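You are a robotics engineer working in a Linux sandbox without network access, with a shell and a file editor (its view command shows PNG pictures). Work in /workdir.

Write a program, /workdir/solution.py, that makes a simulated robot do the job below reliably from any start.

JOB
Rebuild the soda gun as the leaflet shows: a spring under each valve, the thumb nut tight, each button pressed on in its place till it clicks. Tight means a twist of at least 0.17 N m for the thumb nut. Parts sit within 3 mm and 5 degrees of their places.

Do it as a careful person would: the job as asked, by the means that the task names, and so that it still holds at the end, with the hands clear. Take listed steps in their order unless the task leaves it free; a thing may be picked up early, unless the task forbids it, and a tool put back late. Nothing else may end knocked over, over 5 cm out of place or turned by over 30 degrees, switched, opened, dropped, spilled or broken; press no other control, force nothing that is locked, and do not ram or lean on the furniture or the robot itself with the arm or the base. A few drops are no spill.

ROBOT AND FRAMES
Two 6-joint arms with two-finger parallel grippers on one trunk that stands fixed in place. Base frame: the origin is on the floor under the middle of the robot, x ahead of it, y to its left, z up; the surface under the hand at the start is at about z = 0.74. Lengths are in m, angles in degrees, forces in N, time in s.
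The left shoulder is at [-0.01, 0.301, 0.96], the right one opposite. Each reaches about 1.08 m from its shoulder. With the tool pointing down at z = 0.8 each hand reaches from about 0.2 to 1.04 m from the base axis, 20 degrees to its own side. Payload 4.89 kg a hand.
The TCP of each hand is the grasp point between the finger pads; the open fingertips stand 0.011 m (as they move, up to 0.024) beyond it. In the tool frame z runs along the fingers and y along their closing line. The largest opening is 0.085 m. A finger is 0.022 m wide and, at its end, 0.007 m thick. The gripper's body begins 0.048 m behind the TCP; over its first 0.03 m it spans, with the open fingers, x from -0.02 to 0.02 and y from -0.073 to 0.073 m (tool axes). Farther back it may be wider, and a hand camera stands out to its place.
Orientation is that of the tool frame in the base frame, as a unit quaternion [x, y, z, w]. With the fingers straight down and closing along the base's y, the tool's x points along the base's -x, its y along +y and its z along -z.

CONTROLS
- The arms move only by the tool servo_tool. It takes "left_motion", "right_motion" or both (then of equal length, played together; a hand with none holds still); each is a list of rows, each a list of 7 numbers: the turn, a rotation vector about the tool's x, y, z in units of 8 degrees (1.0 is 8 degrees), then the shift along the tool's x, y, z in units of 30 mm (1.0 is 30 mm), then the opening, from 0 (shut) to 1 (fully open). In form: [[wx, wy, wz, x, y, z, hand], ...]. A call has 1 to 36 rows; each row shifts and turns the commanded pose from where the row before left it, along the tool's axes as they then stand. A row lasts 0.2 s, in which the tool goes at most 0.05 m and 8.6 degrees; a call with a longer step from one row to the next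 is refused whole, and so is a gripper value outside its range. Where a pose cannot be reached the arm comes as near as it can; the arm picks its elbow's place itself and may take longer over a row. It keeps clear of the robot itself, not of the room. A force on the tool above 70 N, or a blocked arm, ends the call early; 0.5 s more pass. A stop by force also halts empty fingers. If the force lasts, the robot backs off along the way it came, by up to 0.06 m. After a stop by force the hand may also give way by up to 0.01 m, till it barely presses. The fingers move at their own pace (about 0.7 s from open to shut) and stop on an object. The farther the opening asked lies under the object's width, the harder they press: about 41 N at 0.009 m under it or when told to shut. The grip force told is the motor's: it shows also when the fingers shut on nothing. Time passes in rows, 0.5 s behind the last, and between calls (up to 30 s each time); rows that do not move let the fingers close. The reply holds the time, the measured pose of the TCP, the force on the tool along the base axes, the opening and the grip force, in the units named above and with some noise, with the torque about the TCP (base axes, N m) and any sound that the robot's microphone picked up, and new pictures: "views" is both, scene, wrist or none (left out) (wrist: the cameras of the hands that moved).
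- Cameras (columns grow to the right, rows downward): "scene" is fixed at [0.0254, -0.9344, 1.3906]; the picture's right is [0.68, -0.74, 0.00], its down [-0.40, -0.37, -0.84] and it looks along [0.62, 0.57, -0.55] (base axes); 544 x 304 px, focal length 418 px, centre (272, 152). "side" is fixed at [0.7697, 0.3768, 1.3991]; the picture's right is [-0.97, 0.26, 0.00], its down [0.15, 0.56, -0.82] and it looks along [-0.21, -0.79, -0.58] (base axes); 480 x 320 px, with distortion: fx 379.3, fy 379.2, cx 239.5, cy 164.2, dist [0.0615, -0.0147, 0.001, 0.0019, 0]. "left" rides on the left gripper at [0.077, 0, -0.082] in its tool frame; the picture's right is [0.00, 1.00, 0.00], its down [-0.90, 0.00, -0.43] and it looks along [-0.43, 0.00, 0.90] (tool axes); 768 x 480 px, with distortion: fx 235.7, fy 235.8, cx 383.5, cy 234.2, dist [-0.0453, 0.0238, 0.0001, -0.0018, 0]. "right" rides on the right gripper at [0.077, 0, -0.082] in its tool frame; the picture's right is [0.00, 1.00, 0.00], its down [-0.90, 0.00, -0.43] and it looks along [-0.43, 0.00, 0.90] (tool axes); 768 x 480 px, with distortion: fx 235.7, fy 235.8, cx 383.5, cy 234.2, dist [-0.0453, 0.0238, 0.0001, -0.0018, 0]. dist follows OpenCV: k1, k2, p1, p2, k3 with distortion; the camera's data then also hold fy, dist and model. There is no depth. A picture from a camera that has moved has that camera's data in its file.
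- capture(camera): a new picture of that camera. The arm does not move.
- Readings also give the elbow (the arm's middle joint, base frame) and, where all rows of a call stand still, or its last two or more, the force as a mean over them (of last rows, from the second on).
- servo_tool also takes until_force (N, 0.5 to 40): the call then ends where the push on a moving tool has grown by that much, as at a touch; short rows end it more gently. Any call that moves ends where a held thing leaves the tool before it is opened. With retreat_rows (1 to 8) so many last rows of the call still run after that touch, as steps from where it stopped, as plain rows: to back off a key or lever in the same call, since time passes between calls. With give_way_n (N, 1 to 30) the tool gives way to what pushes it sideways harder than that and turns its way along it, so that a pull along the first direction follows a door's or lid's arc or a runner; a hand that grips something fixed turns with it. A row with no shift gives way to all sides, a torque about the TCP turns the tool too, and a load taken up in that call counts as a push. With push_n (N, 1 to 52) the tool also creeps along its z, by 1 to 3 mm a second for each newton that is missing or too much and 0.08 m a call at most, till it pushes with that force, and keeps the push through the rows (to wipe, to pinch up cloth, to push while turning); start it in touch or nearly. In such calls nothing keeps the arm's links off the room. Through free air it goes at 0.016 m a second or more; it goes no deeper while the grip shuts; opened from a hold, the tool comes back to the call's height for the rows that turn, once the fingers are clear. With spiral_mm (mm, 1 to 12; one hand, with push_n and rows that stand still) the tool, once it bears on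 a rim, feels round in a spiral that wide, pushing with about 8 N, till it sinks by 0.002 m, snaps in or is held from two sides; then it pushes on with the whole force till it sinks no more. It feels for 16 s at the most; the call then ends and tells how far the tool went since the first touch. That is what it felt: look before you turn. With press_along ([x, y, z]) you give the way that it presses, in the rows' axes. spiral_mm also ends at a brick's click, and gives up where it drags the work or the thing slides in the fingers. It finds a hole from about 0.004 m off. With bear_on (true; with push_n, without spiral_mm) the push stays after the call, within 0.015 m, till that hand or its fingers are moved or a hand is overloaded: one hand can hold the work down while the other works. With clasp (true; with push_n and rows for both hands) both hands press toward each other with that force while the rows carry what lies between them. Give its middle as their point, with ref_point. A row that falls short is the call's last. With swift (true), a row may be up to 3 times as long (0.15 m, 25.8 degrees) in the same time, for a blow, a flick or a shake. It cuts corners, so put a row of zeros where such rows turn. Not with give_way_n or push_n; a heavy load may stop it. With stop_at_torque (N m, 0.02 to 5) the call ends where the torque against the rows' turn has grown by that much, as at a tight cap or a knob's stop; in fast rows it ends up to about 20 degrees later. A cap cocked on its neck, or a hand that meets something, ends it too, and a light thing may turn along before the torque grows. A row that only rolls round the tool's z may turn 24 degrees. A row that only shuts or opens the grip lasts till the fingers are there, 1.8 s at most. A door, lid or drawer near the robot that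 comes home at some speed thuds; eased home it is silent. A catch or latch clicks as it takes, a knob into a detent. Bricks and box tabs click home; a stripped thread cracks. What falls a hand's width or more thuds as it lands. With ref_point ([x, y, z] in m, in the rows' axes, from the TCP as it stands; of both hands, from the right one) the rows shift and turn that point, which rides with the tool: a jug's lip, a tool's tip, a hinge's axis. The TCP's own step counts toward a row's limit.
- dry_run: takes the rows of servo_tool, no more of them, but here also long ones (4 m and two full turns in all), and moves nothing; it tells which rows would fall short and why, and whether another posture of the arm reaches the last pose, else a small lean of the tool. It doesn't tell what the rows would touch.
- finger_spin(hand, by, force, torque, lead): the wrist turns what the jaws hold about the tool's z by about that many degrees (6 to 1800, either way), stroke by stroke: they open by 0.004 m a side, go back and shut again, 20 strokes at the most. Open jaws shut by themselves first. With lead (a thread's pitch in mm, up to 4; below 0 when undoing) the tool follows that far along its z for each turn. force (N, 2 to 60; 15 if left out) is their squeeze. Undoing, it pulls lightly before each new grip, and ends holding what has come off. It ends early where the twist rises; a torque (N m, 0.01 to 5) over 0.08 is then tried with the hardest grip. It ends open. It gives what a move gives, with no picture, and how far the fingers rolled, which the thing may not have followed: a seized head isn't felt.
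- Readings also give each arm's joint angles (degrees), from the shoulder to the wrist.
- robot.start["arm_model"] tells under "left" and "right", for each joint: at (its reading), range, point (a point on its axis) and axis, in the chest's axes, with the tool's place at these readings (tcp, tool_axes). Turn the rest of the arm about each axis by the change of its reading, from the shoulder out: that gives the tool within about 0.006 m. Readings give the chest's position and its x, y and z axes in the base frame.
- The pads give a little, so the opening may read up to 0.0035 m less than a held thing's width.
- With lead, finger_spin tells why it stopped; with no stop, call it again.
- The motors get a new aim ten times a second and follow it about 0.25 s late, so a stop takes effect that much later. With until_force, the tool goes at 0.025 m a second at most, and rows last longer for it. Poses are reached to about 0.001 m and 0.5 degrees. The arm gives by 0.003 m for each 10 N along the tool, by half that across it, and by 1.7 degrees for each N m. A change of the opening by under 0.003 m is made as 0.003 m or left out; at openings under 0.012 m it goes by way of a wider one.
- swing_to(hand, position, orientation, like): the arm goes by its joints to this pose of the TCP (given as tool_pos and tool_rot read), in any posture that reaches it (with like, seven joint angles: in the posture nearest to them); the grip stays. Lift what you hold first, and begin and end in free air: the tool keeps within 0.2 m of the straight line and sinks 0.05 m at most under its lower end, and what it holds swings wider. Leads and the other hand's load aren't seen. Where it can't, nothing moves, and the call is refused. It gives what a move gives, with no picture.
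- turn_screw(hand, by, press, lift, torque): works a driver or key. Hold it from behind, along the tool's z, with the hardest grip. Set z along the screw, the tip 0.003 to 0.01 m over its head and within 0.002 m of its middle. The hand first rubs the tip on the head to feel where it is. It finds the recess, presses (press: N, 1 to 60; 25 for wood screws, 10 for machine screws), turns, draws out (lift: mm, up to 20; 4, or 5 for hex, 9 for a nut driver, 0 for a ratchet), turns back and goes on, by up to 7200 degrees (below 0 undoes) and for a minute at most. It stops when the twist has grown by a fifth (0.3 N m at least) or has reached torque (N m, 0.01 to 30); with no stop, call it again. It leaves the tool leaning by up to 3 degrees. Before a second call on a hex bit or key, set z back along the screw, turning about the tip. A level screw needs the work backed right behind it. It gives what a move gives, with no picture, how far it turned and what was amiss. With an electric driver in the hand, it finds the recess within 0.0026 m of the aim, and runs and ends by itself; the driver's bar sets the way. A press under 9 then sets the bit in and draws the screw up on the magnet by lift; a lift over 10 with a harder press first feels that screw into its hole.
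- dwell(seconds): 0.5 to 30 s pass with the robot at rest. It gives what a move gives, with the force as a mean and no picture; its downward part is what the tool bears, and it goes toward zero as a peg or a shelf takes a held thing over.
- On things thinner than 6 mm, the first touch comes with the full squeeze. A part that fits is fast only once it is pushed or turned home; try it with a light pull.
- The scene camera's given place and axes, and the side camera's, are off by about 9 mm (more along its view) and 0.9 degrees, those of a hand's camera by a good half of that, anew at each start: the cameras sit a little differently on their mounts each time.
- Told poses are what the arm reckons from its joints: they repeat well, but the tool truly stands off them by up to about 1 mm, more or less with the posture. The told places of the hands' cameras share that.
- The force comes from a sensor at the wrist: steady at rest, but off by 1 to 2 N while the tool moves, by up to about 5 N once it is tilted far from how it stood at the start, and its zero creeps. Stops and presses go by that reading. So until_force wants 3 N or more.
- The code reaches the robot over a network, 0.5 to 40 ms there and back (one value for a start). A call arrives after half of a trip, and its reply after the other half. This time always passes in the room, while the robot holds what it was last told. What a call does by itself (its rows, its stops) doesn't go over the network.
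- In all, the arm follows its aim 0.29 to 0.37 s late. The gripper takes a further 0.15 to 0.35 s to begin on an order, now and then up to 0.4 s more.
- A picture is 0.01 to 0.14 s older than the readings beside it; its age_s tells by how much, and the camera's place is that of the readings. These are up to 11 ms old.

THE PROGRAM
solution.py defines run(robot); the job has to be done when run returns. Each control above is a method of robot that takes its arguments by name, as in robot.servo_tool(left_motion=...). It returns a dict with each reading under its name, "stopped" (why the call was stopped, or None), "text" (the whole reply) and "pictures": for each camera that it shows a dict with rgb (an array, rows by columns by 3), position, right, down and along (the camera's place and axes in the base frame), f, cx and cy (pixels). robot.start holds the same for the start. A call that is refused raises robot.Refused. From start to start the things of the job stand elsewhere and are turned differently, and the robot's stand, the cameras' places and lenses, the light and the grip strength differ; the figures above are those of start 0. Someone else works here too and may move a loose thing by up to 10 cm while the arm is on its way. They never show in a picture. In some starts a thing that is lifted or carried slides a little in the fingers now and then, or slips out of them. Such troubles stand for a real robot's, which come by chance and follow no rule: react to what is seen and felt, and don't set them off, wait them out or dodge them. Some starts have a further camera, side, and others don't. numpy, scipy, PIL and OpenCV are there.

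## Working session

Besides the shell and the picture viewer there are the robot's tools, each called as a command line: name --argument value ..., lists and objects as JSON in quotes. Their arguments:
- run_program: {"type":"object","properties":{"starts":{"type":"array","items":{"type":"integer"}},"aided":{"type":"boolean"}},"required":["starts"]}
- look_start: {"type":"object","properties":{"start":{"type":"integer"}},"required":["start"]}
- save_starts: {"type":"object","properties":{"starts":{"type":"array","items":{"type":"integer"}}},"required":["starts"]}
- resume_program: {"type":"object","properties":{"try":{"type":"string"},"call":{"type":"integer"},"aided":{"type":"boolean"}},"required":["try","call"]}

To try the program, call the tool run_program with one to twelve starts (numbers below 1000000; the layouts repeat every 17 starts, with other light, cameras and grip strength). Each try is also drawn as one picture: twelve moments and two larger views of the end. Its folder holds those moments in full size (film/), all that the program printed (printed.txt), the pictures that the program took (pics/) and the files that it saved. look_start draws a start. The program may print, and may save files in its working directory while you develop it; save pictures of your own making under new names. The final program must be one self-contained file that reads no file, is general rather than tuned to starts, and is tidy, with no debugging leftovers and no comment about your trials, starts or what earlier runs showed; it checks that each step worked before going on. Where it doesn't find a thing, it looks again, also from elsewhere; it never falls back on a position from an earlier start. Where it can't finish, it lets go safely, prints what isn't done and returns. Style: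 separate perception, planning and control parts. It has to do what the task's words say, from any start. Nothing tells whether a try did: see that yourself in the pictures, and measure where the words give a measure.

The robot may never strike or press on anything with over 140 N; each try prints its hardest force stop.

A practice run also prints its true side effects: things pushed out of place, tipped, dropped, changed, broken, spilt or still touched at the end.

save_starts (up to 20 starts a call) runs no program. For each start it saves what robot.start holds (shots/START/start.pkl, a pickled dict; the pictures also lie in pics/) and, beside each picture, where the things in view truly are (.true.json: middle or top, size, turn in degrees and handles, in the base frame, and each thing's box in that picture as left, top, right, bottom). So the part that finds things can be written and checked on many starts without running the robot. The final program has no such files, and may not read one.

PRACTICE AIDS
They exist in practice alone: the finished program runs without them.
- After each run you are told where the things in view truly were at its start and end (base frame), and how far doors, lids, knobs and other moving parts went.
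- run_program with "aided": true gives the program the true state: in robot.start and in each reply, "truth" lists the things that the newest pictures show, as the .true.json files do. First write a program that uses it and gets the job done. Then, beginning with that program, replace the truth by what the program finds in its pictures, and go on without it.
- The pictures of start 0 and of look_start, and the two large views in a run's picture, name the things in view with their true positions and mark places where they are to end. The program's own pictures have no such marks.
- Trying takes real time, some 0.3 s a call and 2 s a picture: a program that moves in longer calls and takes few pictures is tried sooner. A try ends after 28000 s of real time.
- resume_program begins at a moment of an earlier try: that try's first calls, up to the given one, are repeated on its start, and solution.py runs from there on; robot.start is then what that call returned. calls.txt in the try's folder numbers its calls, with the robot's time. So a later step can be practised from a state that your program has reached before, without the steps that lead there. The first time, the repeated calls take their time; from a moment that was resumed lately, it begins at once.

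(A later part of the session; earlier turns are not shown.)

```bash
cd /workdir; cat src/20_plan.py
```

```text
# ======================================================================
# Planning
# ======================================================================
def patch_points(origin, first, second, step):
    """Points on the parallelogram that two vectors span."""
    a, b = (np.linspace(0, 1, int(np.linalg.norm(side) / step) + 2) for side in (first, second))
    return (origin + a[:, None, None] * first + b[None, :, None] * second).reshape(-1, 3)


def box_points(low, high, step=0.004):
    """Points on the top and the sides of a box."""
    low = np.array(low, float)
    x, y, z = np.diag(np.array(high) - low)
    faces = [(low + z, x, y), (low, x, z), (low + y, x, z), (low, y, z), (low + x, y, z)]
    return np.vstack([patch_points(*face, step) for face in faces])


def widened(box, margin):
    return np.array(box) + np.outer([-1, 1], [margin, margin, 0.0])


def within(point, box):
    """Whether a point lies over or under a box."""
    return bool(np.all(point[:2] > box[0][:2]) and np.all(point[:2] < box[1][:2]))


@dataclass
class Scene:
    """What is known of the bench."""
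    gun: Frame
    leaflets: list = field(default_factory=list)
    rack: Frame = None
    rest: Frame = None      # the plate's frame as it lay on its rest
    plate: Frame = None     # while it is loose
    clutter: np.ndarray = field(default_factory=lambda: np.zeros((0, 3)))
    parts: list = field(default_factory=list)       # the loose ones
    fitted: list = field(default_factory=list)      # those that stand on the gun
    covered: bool = False   # whether the plate is on

    def forget(self, part):
        """Strike out whatever is known at a part's place."""
        self.parts = [other for other in self.parts if np.linalg.norm(other.centre - part.centre) > 0.0115]

    def note(self, part):
        self.forget(part)
        self.parts.append(part)

    def flat_things(self):
        """(frame, box) of the loose plate and of the pieces of its rest."""
        things = [(self.plate, plate_box(min(self.plate.p[2] - TABLE_Z, 0.02)))] if self.plate else []
        return things + [(self.rest, box) for box in REST_BOXES if self.rest]

    def tall_solids(self, margin=0.003):
        return (gun_solids(self.gun, margin) + [self.gun.world(box_corners(*GUN_FITTINGS))]
                + [leaflet_solid(*leaflet, margin) for leaflet in self.leaflets])

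    def solids(self, margin=0.003):
        """The corners of the convex things that block the sight."""
        return self.tall_solids(margin) + [frame.world(box_corners(*widened(box, margin)))
                                           for frame, box in self.flat_things()]

    def on_gun(self, point):
        local = self.gun.local(point)
        return local[2] > GUN_HEAD[0][2] and (within(local, GUN_HEAD) or within(local, GUN_HANDLE))

    def level(self, point, radius=1.0):
        """The height of what a standing part of some radius, or a lying one, rests on at a place."""
        if self.on_gun(point):
            local = self.gun.local(point)
            if 0.01 < radius < 1 and np.linalg.norm((local - STUD)[:2]) < 0.003:
                return self.gun.p[2] + STUD_HEIGHT - NUT_ENTRY
            return self.gun.p[2] + (self.covered * PLATE_SEAT if within(local, GUN_HEAD) else GUN_HANDLE[1][2])
        if self.rack and within(self.rack.local(point), RACK_BOX):
            gaps = np.linalg.norm((DIMPLES - self.rack.local(point))[:, :2], axis=1)
            return self.rack.p[2] + (radius < DIMPLE_RADIUS and gaps.min() < 0.005) * DIMPLES[0, 2]
        tops = [frame.p[2] + box[1][2] for frame, box in self.flat_things() + [(self.gun, GUN_FOOT)]
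                if within(frame.local(point), box)]
        return max([TABLE_Z] + tops)

    def misleading(self, point):
        """Whether the corners, holes or sheen of other things could pass for a part at a place."""
        spots = np.vstack([self.clutter] + ([self.rack.world(box_corners(*RACK_BOX))] if self.rack else []))
        return bool(np.any(np.linalg.norm((spots - point)[:, :2], axis=1) < 0.014)) or any(
            within(frame.local(point), widened(box, 0.007))
            for frame, box in self.flat_things() + [(self.gun, GUN_FOOT)])

    def at_screw(self, point):
        return np.linalg.norm(self.gun.local(point) - FOOT_SCREWS, axis=1).min() < 0.008

    def in_clutter(self, point):
        tall = self.clutter[self.clutter[:, 2] > TABLE_Z + 0.04]
        return bool(np.any(np.linalg.norm((tall - point)[:, :2], axis=1) < 0.004))

    @property
    def near(self):
        """The x short of which the table, or the arm's reach, ends."""
        return max(NEAREST_X, self.gun.p[0] - 0.48)

    @property
    def far(self):
        """The x beyond which the hand might meet the wall behind the leaflets."""
        return self.gun.p[0] + 0.29

    def obstacles(self, without=None):
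        """Points on all things but one."""
        clouds = [self.gun.world(box_points(*box)) for box in GUN_BOXES + [GUN_FOOT]]
        if self.covered:
            clouds.append(self.gun.world(box_points(*plate_box(PLATE_THICKNESS)) + UP * PLATE_SEAT))
        clouds += [frame.world(box_points(*box)) for frame, box in self.flat_things() if frame is not without]
        if self.rack:
            clouds.append(self.rack.world(box_points(*RACK_BOX)))
        for leaflet in self.leaflets:
            corners = leaflet_solid(*leaflet, 0.001)
            clouds.append(patch_points(corners[2], corners[3] - corners[2], corners[4] - corners[2], 0.007))
            for foot, top, back in corners[2:].reshape(3, 2, 3).swapaxes(0, 1):
                clouds += [np.linspace(foot + share * (back - foot), top, 30) for share in np.linspace(0, 1, 20)]
        clouds.append(patch_points([self.far + 0.02, -0.9, TABLE_Z], np.array([0, 1.3, 0]), 0.35 * UP, 0.02))
        clutter = self.clutter
        for part in self.parts + self.fitted:
            if part.doubt < 0.8:
                clutter = clutter[(np.linalg.norm((clutter - part.centre)[:, :2], axis=1) > part.radius + 0.009)
                                  | (clutter[:, 2] > TABLE_Z + 0.04)]
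                clouds += [part.circle(radius, height, 12) for radius, low, high in SHAPES[part.kind]
                           for height in (low, (low + high) / 2, high) if part is not without]
        return np.vstack(clouds + [clutter])


def arm_posture(pose):
    """The middle lines of wrist and forearm, or None if the pose is out of the arm's reach."""
    wrist = pose.p - WRIST_LENGTH * pose.R[:, 2]
    span = wrist - SHOULDER
    distance = np.linalg.norm(span[:2])
    if distance < 0.26:
        return None
    turn = bearing(span) - np.degrees(np.arcsin(WRIST_SIDE / distance))
    side = heading(turn + 90)
    link = unit(np.cross(pose.R[:, 2], side))
    roll = np.degrees(np.arctan2(np.cross(pose.R[:, 0], link) @ pose.R[:, 2], -pose.R[:, 0] @ link))
    knuckle = wrist - WRIST_LINK * link
    end = knuckle - WRIST_SIDE * side
    stretch = np.linalg.norm(end - SHOULDER)
    if not 0.17 < stretch < UPPER_ARM + FOREARM - 0.006 or abs(roll) > 168 or abs(turn - pose.spin - roll) > 120:
        return None
    along = (UPPER_ARM ** 2 - FOREARM ** 2 + stretch ** 2) / (2 * stretch)
    line = (end - SHOULDER) / stretch
    elbow = SHOULDER + along * line + np.sqrt(UPPER_ARM ** 2 - along ** 2) * np.cross(line, side)
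    return np.array([[wrist - 0.025 * pose.R[:, 2], wrist], [wrist, knuckle - 0.025 * link],
                     [knuckle, end - 0.03 * side], [end, elbow]])


def hand_boxes(opening):
    """Boxes that enclose the hand and its camera, in the tool's frame."""
    inner, tip = opening / 2, fingertip(opening)
    knuckle, elbow = inner + 0.032, 0.066 + 0.165 * inner
    boxes = [((-0.011, inner, tip - 0.007), (0.011, inner + 0.0075, tip)),
             ((-0.011, inner, tip - 0.044), (0.011, inner + 0.0135, tip - 0.007)),
             ((-0.014, inner - 0.002, tip - 0.060), (0.014, knuckle, tip - 0.042)),
             ((-0.020, 0.0, -0.100), (0.020, elbow, -0.064))]
    link = np.linspace([knuckle, tip - 0.054], [elbow, -0.076], 6)
    boxes += [((-0.019, 0.0, back), (0.019, outer, front)) for (_, front), (outer, back) in zip(link, link[1:])]
    boxes += [((a[0], -b[1], a[2]), (b[0], -a[1], b[2])) for a, b in boxes]
    boxes += [((-0.038, -0.038, -0.21), (0.038, 0.038, -0.095)),
              ((-0.057, -0.019, -0.13), (-0.028, 0.019, -0.081)),
              ((0.030, -0.017, -0.126), (0.104, 0.017, -0.082))]
    return np.array(boxes)


def load_box(held):
    """A box about a small part or the plate, given in the tool's frame."""
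    if isinstance(held, Part):
        points = np.vstack([held.circle(held.radius, height) for height in (0.0, held.length)])
    else:
        points = held.world(box_corners(*plate_box(PLATE_THICKNESS)))
    return points.min(axis=0), points.max(axis=0)


def box_distance(points, boxes):
    """The least distance from some points to some boxes; negative inside."""
    if not len(points):
        return np.inf
    gaps = np.maximum(boxes[:, 0] - points[:, None], points[:, None] - boxes[:, 1])
    return float(np.min(np.linalg.norm(gaps.clip(0), axis=-1) + gaps.max(axis=-1).clip(max=0)))


def segment_distance(points, start, end):
    if not len(points):
        return np.inf
    share = ((points - start) @ (end - start) / np.sum((end - start) ** 2)).clip(0, 1)
    return float(np.linalg.norm(points - start - share[:, None] * (end - start), axis=1).min())


def clearance(pose, boxes, obstacles):
    """How far hand and wrist stay from the obstacles, up to 0.02; minus infinity out of reach."""
    links = arm_posture(pose)
    if links is None:
        return -np.inf
    points = pose.local(obstacles)
    low, high = boxes[:, 0].min(axis=0) - 0.02, boxes[:, 1].max(axis=0) + 0.02
    gap = box_distance(points[np.all((points > low) & (points < high), axis=1)], boxes)
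    high_ones = obstacles[obstacles[:, 2] > links[..., 2].min() - 0.085]
    return min(0.02, gap, *(segment_distance(high_ones, *link) - radius for link, radius in zip(links, LINK_RADII)))


def within_reach(pose):
    """The pose, drawn toward the shoulder as far as is needed to reach it."""
    inward = unit((SHOULDER - pose.p) * [1, 1, 0])
    poses = (pose.moved(inward * shift) for shift in np.arange(0, 0.3, 0.004))
    return next((pose for pose in poses if arm_posture(pose) is not None), pose)


def between(start, end, step, turn_step):
    """Evenly spaced poses after `start` up to `end`."""
    count = max(np.linalg.norm(end.p - start.p) / step,
                np.hypot(end.pitch - start.pitch, end.spin - start.spin) / turn_step)
    count = int(np.ceil(count - 1e-6))
    return [start.toward(end, (k + 1) / count) for k in range(count)]


def plan_route(start, goal, boxes, obstacles, hub):
    """Waypoints from one free pose to another, as low and direct as the obstacles allow."""
    def lifted(pose, z, like=None):
        like = like or pose
        return within_reach(Pose([*pose.p[:2], max(z, pose.p[2])], like.spin, like.pitch))

    def routes():
        if np.linalg.norm(goal.p - start.p) < 0.1:
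            yield [goal]
        for z in (TABLE_Z + 0.095, TABLE_Z + 0.125, TABLE_Z + 0.155, TABLE_Z + 0.19):
            up, over = lifted(start, z), lifted(goal, z)
            yield [up, over, goal]
            yield [up, lifted(start, z, goal), over, goal]
            yield [up, lifted(goal, z, start), over, goal]
        for z in (TABLE_Z + 0.12, TABLE_Z + 0.16, TABLE_Z + 0.2):
            out, back = (lifted(pose.moved(-pose.R[:, 2] * 0.05), z) for pose in (start, goal))
            middle = Pose([*hub[:2], z])
            yield [out, lifted(middle, z, start), lifted(middle, z, goal), back, goal]

    wanted = min(0.012, *(clearance(pose, boxes, obstacles) - 0.001 for pose in (start, goal)))
    best = (-np.inf, None)
    for route in routes():
        least = np.inf
        for pose in (pose for a, b in zip([start] + route, route) for pose in between(a, b, 0.015, 8)):
            least = min(least, clearance(pose, boxes, obstacles))
            if least <= best[0]:
                break
        if least >= wanted and least > -np.inf:
            return route
        best = max(best, (least, route), key=lambda entry: entry[0])
    return best[1] if best[0] > min(0.002, wanted - 0.002) else None


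def camera_pose(place, spin, pitch):
    """The pose of the tool that puts the camera at a place."""
    return Pose(place - Pose(np.zeros(3), spin, pitch).world(CAMERA_PLACE), spin, pitch)


def plan_look(target, size, opening, obstacles, spin, slant=0):
    """A free pose from which the camera sees a thing of some size from near by, or None.

    As far as may be it looks toward the bearing `spin`, and `slant` off the vertical.
    """
    def cost(option):
        distance, lean, turn, pitch = option
        aside = 0.00012 * abs(turn) + (0.002 * abs(wrap(turn)) if slant else 0.0)
        return distance + 0.0022 * abs(lean - slant) + 0.0005 * abs(pitch) + aside

    boxes = hand_boxes(opening)
    others = obstacles[np.linalg.norm(obstacles - target, axis=1) > size]
    options = product((0.135, 0.16, 0.19, 0.23, 0.28), (0, 8, 18, 28, 40, 50), range(-360, 361, 30), (0, 20, -20, -40))
    for distance, lean, turn, pitch in sorted(options, key=cost):
        spread = np.degrees(np.arctan(size / distance))
        if not FREE_SIGHT[0] + spread < lean + pitch < FREE_SIGHT[1] - spread:
            continue
        camera = target + distance * (UP * np.cos(np.radians(lean)) - heading(spin + turn) * np.sin(np.radians(lean)))
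        pose = camera_pose(camera, spin + turn, pitch)
        if (pose.p[2] > TABLE_Z + 0.06 and arm_posture(pose) is not None
                and segment_distance(others, target, camera) > 0.011 and clearance(pose, boxes, obstacles) > 0.012):
            return pose
    return None


@dataclass
class Grasp:
    """A way to hold a part."""
    pose: Pose
    width: float
    turn: float = 0.0       # the change of pitch with which to set it down again
    slack: float = 0.012    # how much wider the fingers open for it
    rough: bool = False     # whether it may turn between them as they close
    run_up: float = 0.028   # how far the hand comes in along its fingers

    opening = property(lambda self: self.width + self.slack)
    hover = property(lambda self: self.pose.moved(UP * 0.012 - self.pose.R[:, 2] * self.run_up))


GRIP_HEIGHT = {"spring": 0.007, "spool": 0.017, "nut": 0.005, "button": 0.008}
PAD_GAP = 0.0015    # between a fingertip and the surface under it


def pad_pose(point, inset, width, spin, pitch):
    """The pose in which the fingertips' edges pass a point at `inset` from their lower corners."""
    tool = Pose(np.zeros(3), spin, pitch)
    upward = tool.R[:, 0] * np.sign(tool.R[2, 0] + 1e-9)
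    return Pose(point + upward * (PAD_HALF_WIDTH - inset) - tool.R[:, 2] * fingertip(width), spin, pitch)


def pad_lean(pitch):
    """Which point of a leaning fingertip's edge to grip with: its inset, and its least height over the surface."""
    inset = PAD_HALF_WIDTH * (1 - 0.6 * min(1.0, abs(pitch) / 45))
    return inset, inset * np.sin(np.radians(abs(pitch))) + PAD_GAP


def plain_grasp(part, spin, pitch, turn=0.0):
    """A grasp across a standing part, or on a lying one from above."""
    inset, rise = pad_lean(pitch)
    if part.lying:
        lengthwise = abs(heading(spin) @ part.axis) < 0.5
        point = (part.centre if lengthwise else part.along(np.mean(part.body[1:]))) + UP * (rise - part.radius)
        width = part.length if lengthwise else 2 * part.radius
    else:
        height = GRIP_HEIGHT[part.kind] if part.upright else 0.0
        point = part.centre + UP * (max(height, rise + 0.001) - part.length / 2)
        width = 2 * SHAPES[part.kind][-1][0]
    return Grasp(pad_pose(point, inset, width, spin, pitch), width, turn)


def outstretched_grasp(part, spin, pitch):
    """A strongly leaning grasp on a standing part; a spool's stem is taken with the pads' far corners."""
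    grasp = plain_grasp(part, spin, pitch)
    if part.kind == "spool":
        grasp.pose = pad_pose(part.along(0.0205), 0.014, grasp.width, spin, pitch)
    return grasp


def rough_grasp(part, spin, pitch, aside):
    """A grasp from any side, with the pads off the part's middle by `aside`; it only serves to move the part."""
    middle, forward, closing = part.along(np.mean(part.body[1:])), heading(spin), heading(spin + 90)
    outline = np.vstack([part.circle(radius, height, 12) for radius, low, high in SHAPES[part.kind]
                         for height in np.linspace(low, high, 4)]) - middle
    across = outline[np.abs(outline @ forward - aside) < PAD_HALF_WIDTH + 0.003] @ closing
    inset, rise = pad_lean(pitch)
    point = middle + forward * aside + closing * (across.min() + across.max()) / 2 + UP * (outline[:, 2].min() + rise)
    return Grasp(pad_pose(point, inset, 0.012, spin, pitch), np.ptp(across), rough=True)


def raising_grasp(part, spin, pitch):
    """A slanting grasp on the top end of a lying part; a quarter turn of the hand then stands it up.

    A spool is taken by its body where the pads then pass its foot by little, and else by its stem.
    """
    slant = np.radians(abs(pitch))
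    inset = (part.radius - PAD_GAP) / np.sin(slant)
    height, width = (2 * PAD_HALF_WIDTH - inset) * np.cos(slant) - 0.001, 2 * part.radius
    if part.kind == "spool":
        height, width = (0.007, width) if abs(pitch) > 45 else (0.0205, 2 * SHAPES["spool"][-1][0])
    return Grasp(pad_pose(part.along(height), inset, width, spin, pitch), width, -90.0 * np.sign(pitch))


def grasp_choices(part):
    """Lists of grasps, the most useful kind first: ready to fit, ready to turn, only to move."""
    spins = np.arange(-170, 200, 10.0)
    leaning = (10, -10, 20, -20, 30, -30, 40, -40)
    if part.upright:
        yield [plain_grasp(part, spin, 0) for spin in spins]
        yield [plain_grasp(part, spin, pitch) for spin in spins for pitch in leaning]
        yield [outstretched_grasp(part, spin + nudge, sign * pitch)
               for spin in spins for nudge in (0, 5) for pitch in (36, 38, 40, 42, 45, 48) for sign in (1, -1)]
    elif part.lying:
        yaw = bearing(part.axis)
        ends = [part, replace(part, axis=-part.axis)] if part.kind == "spring" else [part]
        yield [raising_grasp(end, bearing(end.axis * pitch) + lap, pitch)
               for end in ends for pitch in (50, -40) for lap in (0, 360)]
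        for across in (0, 90):
            yield [plain_grasp(part, yaw + across + turn, pitch)
                   for turn in range(-360, 361, 180) for pitch in (0, *leaning)]
    else:
        yield [plain_grasp(part, spin, pitch, -90.0 * np.sign(pitch)) for spin in spins for pitch in (50, -40)]
        yield [plain_grasp(part, spin, pitch) for spin in spins for pitch in (0, *leaning)]
    ways = [(pitch, 0.0) for pitch in (0, *leaning, 50, -50)] + list(product((0, 15, -15), (0.006, -0.006)))
    yield [rough_grasp(part, spin, pitch, aside) for spin in spins for pitch, aside in ways]


def grasp_clearance(grasp, obstacles):
    boxes = hand_boxes(grasp.opening)
    least = np.inf
    for share in (0.0, 1.0, 0.5):
        least = min(least, clearance(grasp.pose.toward(grasp.hover, share), boxes, obstacles))
        if least < 0:
            break
    return least


def best_grasp(grasps, obstacles, spin):
    """(clearance, grasp): a clear one that leans little and is near a spin."""
    def cost(grasp):
        return 1e-4 * abs(grasp.pose.pitch) + 8e-6 * abs(grasp.pose.spin - spin)

    best = (-np.inf, -np.inf, None)
    for grasp in sorted(grasps, key=cost):
        if best[0] >= 0.009 - cost(grasp):
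            break
        gap = grasp_clearance(grasp, obstacles)
        worth = min(gap, 0.009, 3 * gap - 0.007) - cost(grasp)
        best = max(best, (worth, gap, grasp), key=lambda entry: entry[0])
    return best[1:]


def plan_grasp(part, obstacles, spin):
    """The most useful grasp that is clear of other things, if need be with the fingers barely open; or None."""
    overhung = segment_distance(obstacles, part.centre + UP * 0.04, part.centre + UP * 0.1) < 0.008
    run_up, tight = 0.06 if overhung else Grasp.run_up, []
    for grasps in grasp_choices(part):
        for slack in (0.012, 0.007):
            gap, grasp = best_grasp([replace(grasp, slack=slack, run_up=run_up) for grasp in grasps], obstacles, spin)
            if gap > 0.0033:
                return grasp
            tight.append((gap, grasp))
    gap, grasp = max(tight, key=lambda entry: entry[0])
    return grasp if gap > 0.0005 else None


def easy_to_take(part, obstacles):
    """Whether there is room for the most useful kind of grasp, also if the part turns a little as it is let go."""
    ways = (replace(part, axis=turn_about(UP, angle) @ part.axis) for angle in (0, 20, -20))
    return all(any(grasp_clearance(grasp, obstacles) > 0.005 for grasp in next(grasp_choices(way))) for way in ways)


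def plan_set_down(held, grasp, scene):
    """Where to set a held part (given in the tool's frame) down in the open: (grasp there, part there), or None."""
    obstacles = scene.obstacles()
    grid = level_grid([scene.gun.p[0] - 0.14, scene.gun.p[1] - 0.12, TABLE_Z + 0.01], 0.3, 0.02).reshape(-1, 3)
    distance = np.linalg.norm((grid - SHOULDER)[:, :2], axis=1)
    grid = grid[(distance > 0.42) & (distance < 0.72) & (grid[:, 0] > 0.42) & (grid[:, 0] < scene.gun.p[0])]
    room = cKDTree(obstacles).query(grid)[0].clip(0, 0.09) - 0.04 * np.linalg.norm(grid - scene.gun.p, axis=1)
    spins = sorted(np.arange(-170, 200, 15.0), key=lambda spin: abs(spin - grasp.pose.spin))
    second_best = None
    for spot, spin in product(grid[np.argsort(-room)[:12]], spins):
        tool = Pose(np.zeros(3), spin, grasp.pose.pitch + grasp.turn)
        part = replace(held, centre=spot).resting(TABLE_Z, tool.R @ held.axis)
        tool = tool.moved(part.centre - tool.world(held.centre))
        lowest = tool.world(box_corners(*hand_boxes(grasp.width)[0]))[:, 2].min()
        there = Grasp(tool.moved(UP * max(0.0, TABLE_Z + 0.0005 - lowest)), grasp.width)
        if grasp_clearance(there, obstacles) > 0.008:
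            if easy_to_take(part, obstacles):
                return there, part
            second_best = second_best or (there, part)
    return second_best


def plan_plate_grasp(plate, obstacles, gun):
    """A clear grasp across the plate, as near its middle as may be, or None."""
    best = (-np.inf, None)
    for shift, turn in product(np.arange(-0.045, 0.046, 0.005), range(-360, 361, 180)):
        along, spin = np.mean(PLATE_ENDS) + shift, plate.yaw + turn
        corners = plate.world(box_corners((along - PAD_HALF_WIDTH, -PLATE_WIDTH / 2, 0.0),
                                          (along + PAD_HALF_WIDTH, PLATE_WIDTH / 2, 0.0)))
        depth = min(0.0075, corners[:, 2].min() - TABLE_Z - 0.001)
        pitch = np.degrees(np.arcsin(plate.R[:, 2] @ heading(spin)))
        grasp = Grasp(pad_pose(plate.world([along, 0.0, -depth]), PAD_HALF_WIDTH, PLATE_WIDTH, spin, pitch),
                      PLATE_WIDTH)
        gap = min(grasp_clearance(grasp, obstacles), 0.005)
        worth = gap - 0.07 * abs(shift) - 5e-6 * abs(spin - gun.yaw) - 0.001 * (turn % 360 != 0)
        if gap > 0.0005:
            best = max(best, (worth, grasp), key=lambda entry: entry[0])
    return best[1]


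def reachable_spin(point, yaw, step, near):
    """Of the spins yaw + k * step at which the upright tool reaches a point, the one nearest another."""
    spins = [spin for spin in yaw + np.arange(-360, 361, step) if arm_posture(Pose(point, spin)) is not None]
    return min(spins, key=lambda spin: abs(spin - near), default=yaw)


def survey_poses(gun, style):
    """Poses from which to see the bench about the gun; each style looks from elsewhere."""
    if style == 0:
        spin, columns, rows = 0, (0.06, -0.12, -0.30), (0.22, 0.0, -0.25)
    else:
        spin, columns = (-90 if style == 1 else 90), (0.075, -0.11, -0.33)
        rows = np.array([0.26, 0.09, -0.08, -0.25, -0.42]) + heading(spin)[1] * 0.05
    poses = [within_reach(Pose([gun.p[0] + x, gun.p[1] + y, TABLE_Z + 0.175], spin))
             for k, x in enumerate(columns) for y in rows[::(-1) ** k]]
    return [pose for pose in poses if arm_posture(pose) is not None]
```

```bash
cd /workdir; cat src/30_arm.py; sed -n 1,270p src/40_job.py
```

```text
# ======================================================================
# Control
# ======================================================================
class Unfinished(Exception):
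    """The job cannot go on."""


class Setback(Exception):
    """A move went wrong; the step can be tried again."""


class Arm:
    """The right arm: keeps track of the commanded pose and turns poses into servo rows."""

    def __init__(self, robot):
        self.robot, self.reading = robot, robot.start
        self.calibration = Calibration()
        self.opening = MAX_OPENING
        self.holding = False
        self.clicks = 0         # how often a catch was heard to take
        self.popped = False     # whether one was heard to let go
        self.adopt_measured_pose()

    position = property(lambda self: np.array(self.reading["right_tool_pos"]))
    width = property(lambda self: self.reading["right_width"])
    stopped = property(lambda self: self.reading["stopped"])

    def listen(self, reply):
        heard = str(reply.get("heard"))
        self.clicks += "snap" in heard or "click" in heard
        self.popped |= "pop" in heard
        return reply

    def adopt_measured_pose(self):
        """Take the measured pose for the commanded one, after the robot has moved the latter by itself."""
        self.commanded = Frame(Rotation.from_quat(self.reading["right_tool_rot"]).as_matrix(), self.position)
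        joints, (_, closing, along) = self.reading["right_joint angles"], self.commanded.R.T
        spin = joints[0] - joints[-1] + wrap(bearing(closing) - 90 - joints[0] + joints[-1])
        self.pose = Pose(self.position, spin, np.degrees(np.arctan2(-along @ heading(spin), -along[2])))
        self.exact = False

    def swing(self, pose):
        """Go to a pose by the joints; this makes the commanded pose exactly known."""
        try:
            self.reading = self.listen(self.robot.swing_to(
                hand="right", position=pose.p.tolist(), orientation=Rotation.from_matrix(pose.R).as_quat().tolist(),
                like=self.reading["right_joint angles"]))
        except self.robot.Refused:
            return self.adopt_measured_pose()
        self.pose = self.commanded = pose
        self.exact = True
        if self.stopped:
            self.adopt_measured_pose()
        self.check_hold()

    def play(self, poses, **options):
        """Go through poses, one to a row; False if the move was stopped."""
        if self.commanded is not self.pose:
            poses = [self.pose] + poses
        for first in range(0, len(poses), 36):
            path = [self.commanded] + poses[first:first + 36]
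            rows = [[*(Rotation.from_matrix(a.R.T @ b.R).as_rotvec(degrees=True) / 8).tolist(),
                     *(a.local(b.p) / 0.03).tolist(), self.opening / MAX_OPENING] for a, b in zip(path, path[1:])]
            self.reading = self.listen(self.robot.servo_tool(right_motion=rows, **options))
            self.pose = self.commanded = path[-1]
            if self.stopped:
                self.adopt_measured_pose()
                break
        self.check_hold()
        return not self.stopped

    def check_hold(self):
        if self.holding and self.width < self.opening + 0.0035:
            self.holding = False
            raise Setback("the held thing has left the fingers")

    def follow(self, waypoints):
        """Go through free air along straight lines, and come to rest."""
        poses = []
        for start, end in zip([self.pose] + waypoints, waypoints):
            leg = between(start, end, 0.04 if np.linalg.norm((end.p - start.p)[:2]) > 0.06 else 0.025, 8)
            poses += leg + leg[-1:]
        goal = waypoints[-1]
        if not self.play(poses + [goal]):
            raise Setback("the arm was stopped on its way")
        miss = np.linalg.norm(self.position - goal.p)
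        if miss > 0.012:
            self.adopt_measured_pose()
            raise Setback("the arm fell short")
        if miss > 0.0015 or not self.exact:
            self.swing(goal)

    def shift(self, vector):
        """A short straight move away from the work."""
        self.play(between(self.pose, self.pose.moved(vector), 0.012, 8))

    def back_off(self):
        with suppress(Setback):
            self.shift(UP * 0.02)

    def rise_to(self, z):
        if self.pose.p[2] < z:
            self.shift(UP * (z - self.pose.p[2]))

    def probe(self, goal, slow=0.008, force=4.0, step=0.002):
        """Go toward a pose, slowly over the last stretch, till something is touched; returns what is left."""
        distance = np.linalg.norm(goal.p - self.pose.p)
        near = self.pose.toward(goal, max(0.0, 1 - slow / distance))
        self.play(between(self.pose, near, 0.005, 8) + between(near, goal, step, 8), until_force=force)
        return float(np.linalg.norm(goal.p - self.position))

    def feel_for_hole(self, millimetres):
        self.play([self.pose] * 2, push_n=4, spiral_mm=millimetres)
        self.adopt_measured_pose()

    def grip(self, opening):
        self.opening, self.holding = opening, False
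        self.play([self.pose])
        return self.width

    def screw(self, by, torque):
        """Turn a held nut stroke by stroke; True if the twist stopped it. The fingers end open."""
        self.holding = False
        self.reading = self.robot.finger_spin(hand="right", by=by, force=15, torque=torque, lead=np.sign(by) * 1.0)
        self.opening = self.width
        self.adopt_measured_pose()
        return bool(self.stopped)

    def look(self):
        picture = self.listen(self.robot.capture(camera="right"))["pictures"]["right"]
        return View(picture, self.width, self.calibration)


MOST_SURVEYS = 12


class Handler:
    """Finds the things on the bench and brings them into the hand."""

    def __init__(self, robot):
        self.robot, self.arm = robot, Arm(robot)
        self.scene = None
        self.surveys = 0
        self.troubles = []      # places at which a look or a grasp came to nothing
        self.first_seen = []    # the parts as they were laid out
        self.held = None        # the thing taken last, in the tool's frame, till it is let go
        self.grasp = None

    # ---- moving ----
    def travel(self, goal):
        """Go to a free pose, round the things on the bench."""
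        boxes = hand_boxes(max(self.arm.width, self.arm.opening))
        if self.held:
            boxes = np.concatenate([boxes, [load_box(self.held)]])
        hub = self.scene.gun.p - [0.17, 0.0, 0.0]
        route = plan_route(self.arm.pose, goal, boxes, self.scene.obstacles(), hub)
        if route is None:
            raise Setback("no free way")
        self.arm.follow(route)

    def look_at(self, point, spin, size=0.02, slant=0):
        pose = plan_look(point, size, max(self.arm.width, self.arm.opening), self.scene.obstacles(), spin, slant)
        if pose is None:
            raise Setback("no place to look from")
        self.travel(pose)
        return self.arm.look()

    def look_round(self, point, spin, size=0.02):
        """Slanting pictures of a place from four sides."""
        return [self.look_at(point, turn, size, slant=40) for turn in sorted(wrap(spin + np.arange(0, 360, 90)))]

    # ---- finding ----
    def explore(self):
        """Find the gun, calibrate the camera on it and map the bench."""
        self.robot.swing_to(hand="left", position=[0.40, 0.42, 1.15], orientation=[0, 1, 0, 0],
                            like=self.robot.start["left_joint angles"])
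        gun, overviews = None, []
        for place in ([0.72, -0.28], [0.80, 0.05], [0.80, -0.55], [0.60, -0.1], [0.60, -0.45]):
            if gun and len(overviews) >= 3:
                break
            pose = Pose([*place, TABLE_Z + 0.34], 0, -12)
            if not overviews:
                self.arm.swing(pose)
            self.arm.follow([pose])
            overviews.append(self.look_and_centre())
            gun = gun or find_gun(overviews[-1], pose.p + [0.03, 0.0, 0.0], 0.25)
        if gun is None:
            raise Unfinished("the gun was not found")
        gun = self.calibrate_camera(gun)
        overviews = [View(view.picture, view.opening, self.arm.calibration) for view in overviews]
        self.scene = Scene(gun, find_leaflets(overviews, gun))
        self.survey(with_plate=True)
        self.first_seen = list(self.scene.parts)

    def look_and_centre(self):
        """A picture, after which the camera's told place is tied to the arm's."""
        view = self.arm.look()
        self.arm.calibration.offset = self.arm.calibration.offset + view.tool.p - self.arm.position
        return View(view.picture, view.opening, self.arm.calibration)

    def calibrate_camera(self, gun):
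        """Look at the bores from all round to learn how the camera sits; returns the gun's exact frame."""
        calibration, views, offsets = self.arm.calibration, [], []
        self.arm.follow([within_reach(Pose([*gun.p[:2], TABLE_Z + 0.30]))])
        stations = [(0, 0.07, 0.0, 0.12), (90, 0.0, 0.0, 0.09), (90, 0.06, 0.05, 0.05),
                    (0, 0.0, 0.0, 0.07), (-90, 0.06, -0.05, 0.05), (-90, 0.0, 0.0, 0.09)]
        for lift in (0.0, 0.02):
            for spin, ahead, side, height in stations:
                place = gun.p + heading(spin) * ahead + heading(spin + 90) * side + UP * (height + lift)
                self.arm.follow([within_reach(Pose(place, spin))])
                views.append(self.look_and_centre())
                offsets.append(calibration.offset)
            calibration.offset = np.mean(offsets, axis=0)
            views = [View(view.picture, view.opening, calibration) for view in views]
            mount, exact_gun, error = calibrate(views, gun)
            if error < 0.6:
                calibration.mount = mount
                calibration.white = white_balance(views[:1], exact_gun)
                return exact_gun
        raise Unfinished("the camera could not be calibrated on the gun")

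    def survey(self, with_plate=False):
        """Look over the whole bench, each time from other places, and note where the loose things are."""
        scene, views = self.scene, []
        self.arm.opening = MAX_OPENING
        self.arm.follow([within_reach(Pose([*self.arm.pose.p[:2], TABLE_Z + 0.175], self.arm.pose.spin))])
        for pose in survey_poses(scene.gun, self.surveys % 3):
            self.travel(pose)
            views.append(self.arm.look())
        self.surveys += 1
        if with_plate:
            scene.plate = find_plate(views, scene.tall_solids())
            scene.rest = scene.rest or scene.plate
        scene.rack = scene.rack or find_rack(views, scene.gun, scene.solids())
        grid = level_grid([scene.gun.p[0] - 0.06, scene.gun.p[1] - 0.07, TABLE_Z + 0.007], 0.46, 0.002)
        scene.clutter = find_clutter(views, scene, grid)
        self.update_parts(views, grid)
        if scene.plate and not with_plate:
            grid = level_grid(scene.plate.world([np.mean(PLATE_ENDS), 0.0, 0.007]), 0.066, 0.002)
            for part in spot_parts(views, scene, grid)[0]:
                scene.note(part)

    def update_parts(self, views, grid):
        """Replace what is known of the small parts where some pictures show the bench."""
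        found, seen = spot_parts(views, self.scene, grid)
        shown = grid[ndi.binary_erosion(seen, iterations=6)]
        self.scene.parts = [part for part in self.scene.parts
                            if not np.any(np.linalg.norm((shown - part.centre)[:, :2], axis=1) < 0.002)]
        for part in found:
            self.scene.note(part)

    def trouble_at(self, part):
        return sum(np.linalg.norm(place - part.centre) < 0.012 for place in self.troubles)

    def inspect(self, part):
        """A close look at a part and its neighbours; returns it as it now is, or None.

        One picture from above will do for a part that plainly stands where it stood at first.
        """
        scene = self.scene
        self.arm.opening = 2 * part.radius + 0.012
        views = [self.look_at(part.centre, scene.gun.yaw + 90 * self.trouble_at(part))]
        fresh = identify(views, part.centre, scene)
        if fresh and fresh.score > 0.4 and not (
                fresh.upright and fresh.doubt < 0 and not self.trouble_at(part)
                and any(np.linalg.norm(fresh.centre - other.centre) < 0.004 for other in self.first_seen)):
            views += self.look_round(fresh.centre, bearing(fresh.axis))
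            fresh = identify(views, fresh.centre, scene)
        found = fresh and fresh.doubt < 1 and fresh.name == part.name
        self.update_parts(views[:1], level_grid([*part.centre[:2], TABLE_Z + 0.007], 0.055 if found else 0.13, 0.002))
        scene.forget(part)
        if fresh and fresh.doubt < 1:
            scene.note(fresh)
        return fresh if found else None

    def find(self, name):
        """A part of some name that has just been seen from close by.

        Of equally sure ones, those that take a leaning hand come first, while the gun is still bare.
        """
        def rank(part):
            doubt = max(part.doubt, 0.2) + 0.6 * self.scene.misleading(part.centre)
            return -1.0 if self.scene.on_gun(part.centre) else doubt + 0.5 * self.trouble_at(part)

        def order(part):
            easy = arm_posture(Pose(part.centre + UP * 0.02)) is not None
            return rank(part), easy, np.linalg.norm(part.centre - SHOULDER)

        for surveys, patience in enumerate((0.85, 1.1, 1.7, 2.5)):
            if surveys and self.surveys < MOST_SURVEYS:
                self.survey()
            while known := [part for part in self.scene.parts
                            if part.name == name and rank(part) < patience and self.trouble_at(part) < 5]:
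                part = min(known, key=order)
                try:
                    if fresh := self.inspect(part):
                        return fresh
                except Setback:
                    self.arm.back_off()
                self.troubles.append(part.centre)
        raise Unfinished(f"no {name} was found that can be taken")

    # ---- grasping ----
    def take(self, held, grasp, squeeze=0.0):
        """Close on a thing and lift it; False if it isn't there or something is in the way."""
        arm = self.arm
        arm.opening = grasp.opening
        self.travel(grasp.hover)
        least = 0.004 if grasp.rough else grasp.width - 0.003
        if arm.probe(grasp.pose, slow=0.0) < 0.0025 and least < arm.grip(squeeze) < grasp.width + 0.0018:
            self.held, self.grasp, arm.holding = held, grasp, True
            return True
        arm.grip(grasp.opening)
        arm.play(between(arm.pose, grasp.hover, 0.012, 8))
        return False

    def lift(self):
        clear = self.grasp.pose.moved(UP * 0.007)
        self.arm.play(between(self.arm.pose, clear, 0.007, 8) + between(clear, self.grasp.hover, 0.012, 8))

    def let_go(self, slack):
        self.held = None
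        self.arm.grip(self.grasp.width + slack)

    def pick(self, part):
        """Lift a part that has just been seen; None if there is no room for the hand, False if it is missed."""
        grasp = plan_grasp(part, self.scene.obstacles(without=part), self.scene.gun.yaw)
        if grasp is None:
            return None
        self.scene.forget(part)
        try:
            if self.take(replace(part, centre=grasp.pose.local(part.centre), axis=part.axis @ grasp.pose.R), grasp):
                self.lift()
        finally:
            if not self.arm.holding:
                self.scene.note(part)
        return self.arm.holding

    def fetch(self, name):
        """Bring a part into the upright hand.

        A part that lies, or that the upright hand cannot get at, is first stood up in the open.
        """
        for _ in range(12):
            part = self.find(name)
            picked = self.pick(part)
            if picked and part.upright and self.grasp.pose.pitch == 0 and not self.grasp.rough:
                return
            if picked:
                self.put_away()
            elif picked is False or not self.make_room(part):
                self.troubles.append(part.centre)
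        raise Unfinished(f"the {name} could not be picked up")

    def make_room(self, part):
        """Set aside a neighbour that is in the way of a part; False if there is none."""
        scene = self.scene
        others = [other for other in scene.parts if other is not part and other.doubt < 0.5
                  and np.linalg.norm(other.centre - part.centre) < 0.17]
        if not plan_grasp(part, replace(scene, parts=[]).obstacles(), scene.gun.yaw):
            return False
        for other in sorted(others, key=lambda other: np.linalg.norm(other.centre - part.centre)):
            if plan_grasp(other, scene.obstacles(without=other), scene.gun.yaw):
                other = self.inspect(other)
                if other and self.pick(other):
                    self.put_away()
                    return True
                break
        return False

    def fetch_plate(self):
        """Bring the plate into the hand; False if that has to be tried again."""
        scene = self.scene
        if scene.plate is None:
            self.survey(with_plate=True)
            return False
        self.arm.opening = PLATE_WIDTH + 0.012
        view = self.look_at(scene.plate.world([np.mean(PLATE_ENDS), 0.0, 0.0]), wrap(scene.plate.yaw), 0.052)
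        plate = scene.plate = find_plate([view], [], (scene.plate.p[2] - PLATE_THICKNESS, TABLE_Z))
        if plate and plate.R[2, 2] > 0.999 and plate.p[2] > TABLE_Z + PLATE_REST:
            scene.rest = plate
        grasp = plate and plan_plate_grasp(plate, scene.obstacles(without=plate), scene.gun)
        if not grasp or not self.take(Frame(grasp.pose.R.T @ plate.R, grasp.pose.local(plate.p)), grasp, 0.04):
            return False
        scene.plate = None
        self.lift()
        return True

    def put_away(self):
        """Set the held part on an open piece of the table, or the plate back where it lay."""
        held, there = self.held, self.grasp
        if isinstance(held, Part):
            there, part = plan_set_down(held, there, self.scene) or (None, None)
        if there is None:
            raise Unfinished("there is no room to set a part down")
        self.travel(there.pose.moved(UP * 0.03))
        self.arm.probe(there.pose.moved(-UP * 0.002))
        self.let_go(there.slack)
        self.arm.shift(there.hover.p - there.pose.p)
        if isinstance(held, Part):
            self.scene.note(part)
```

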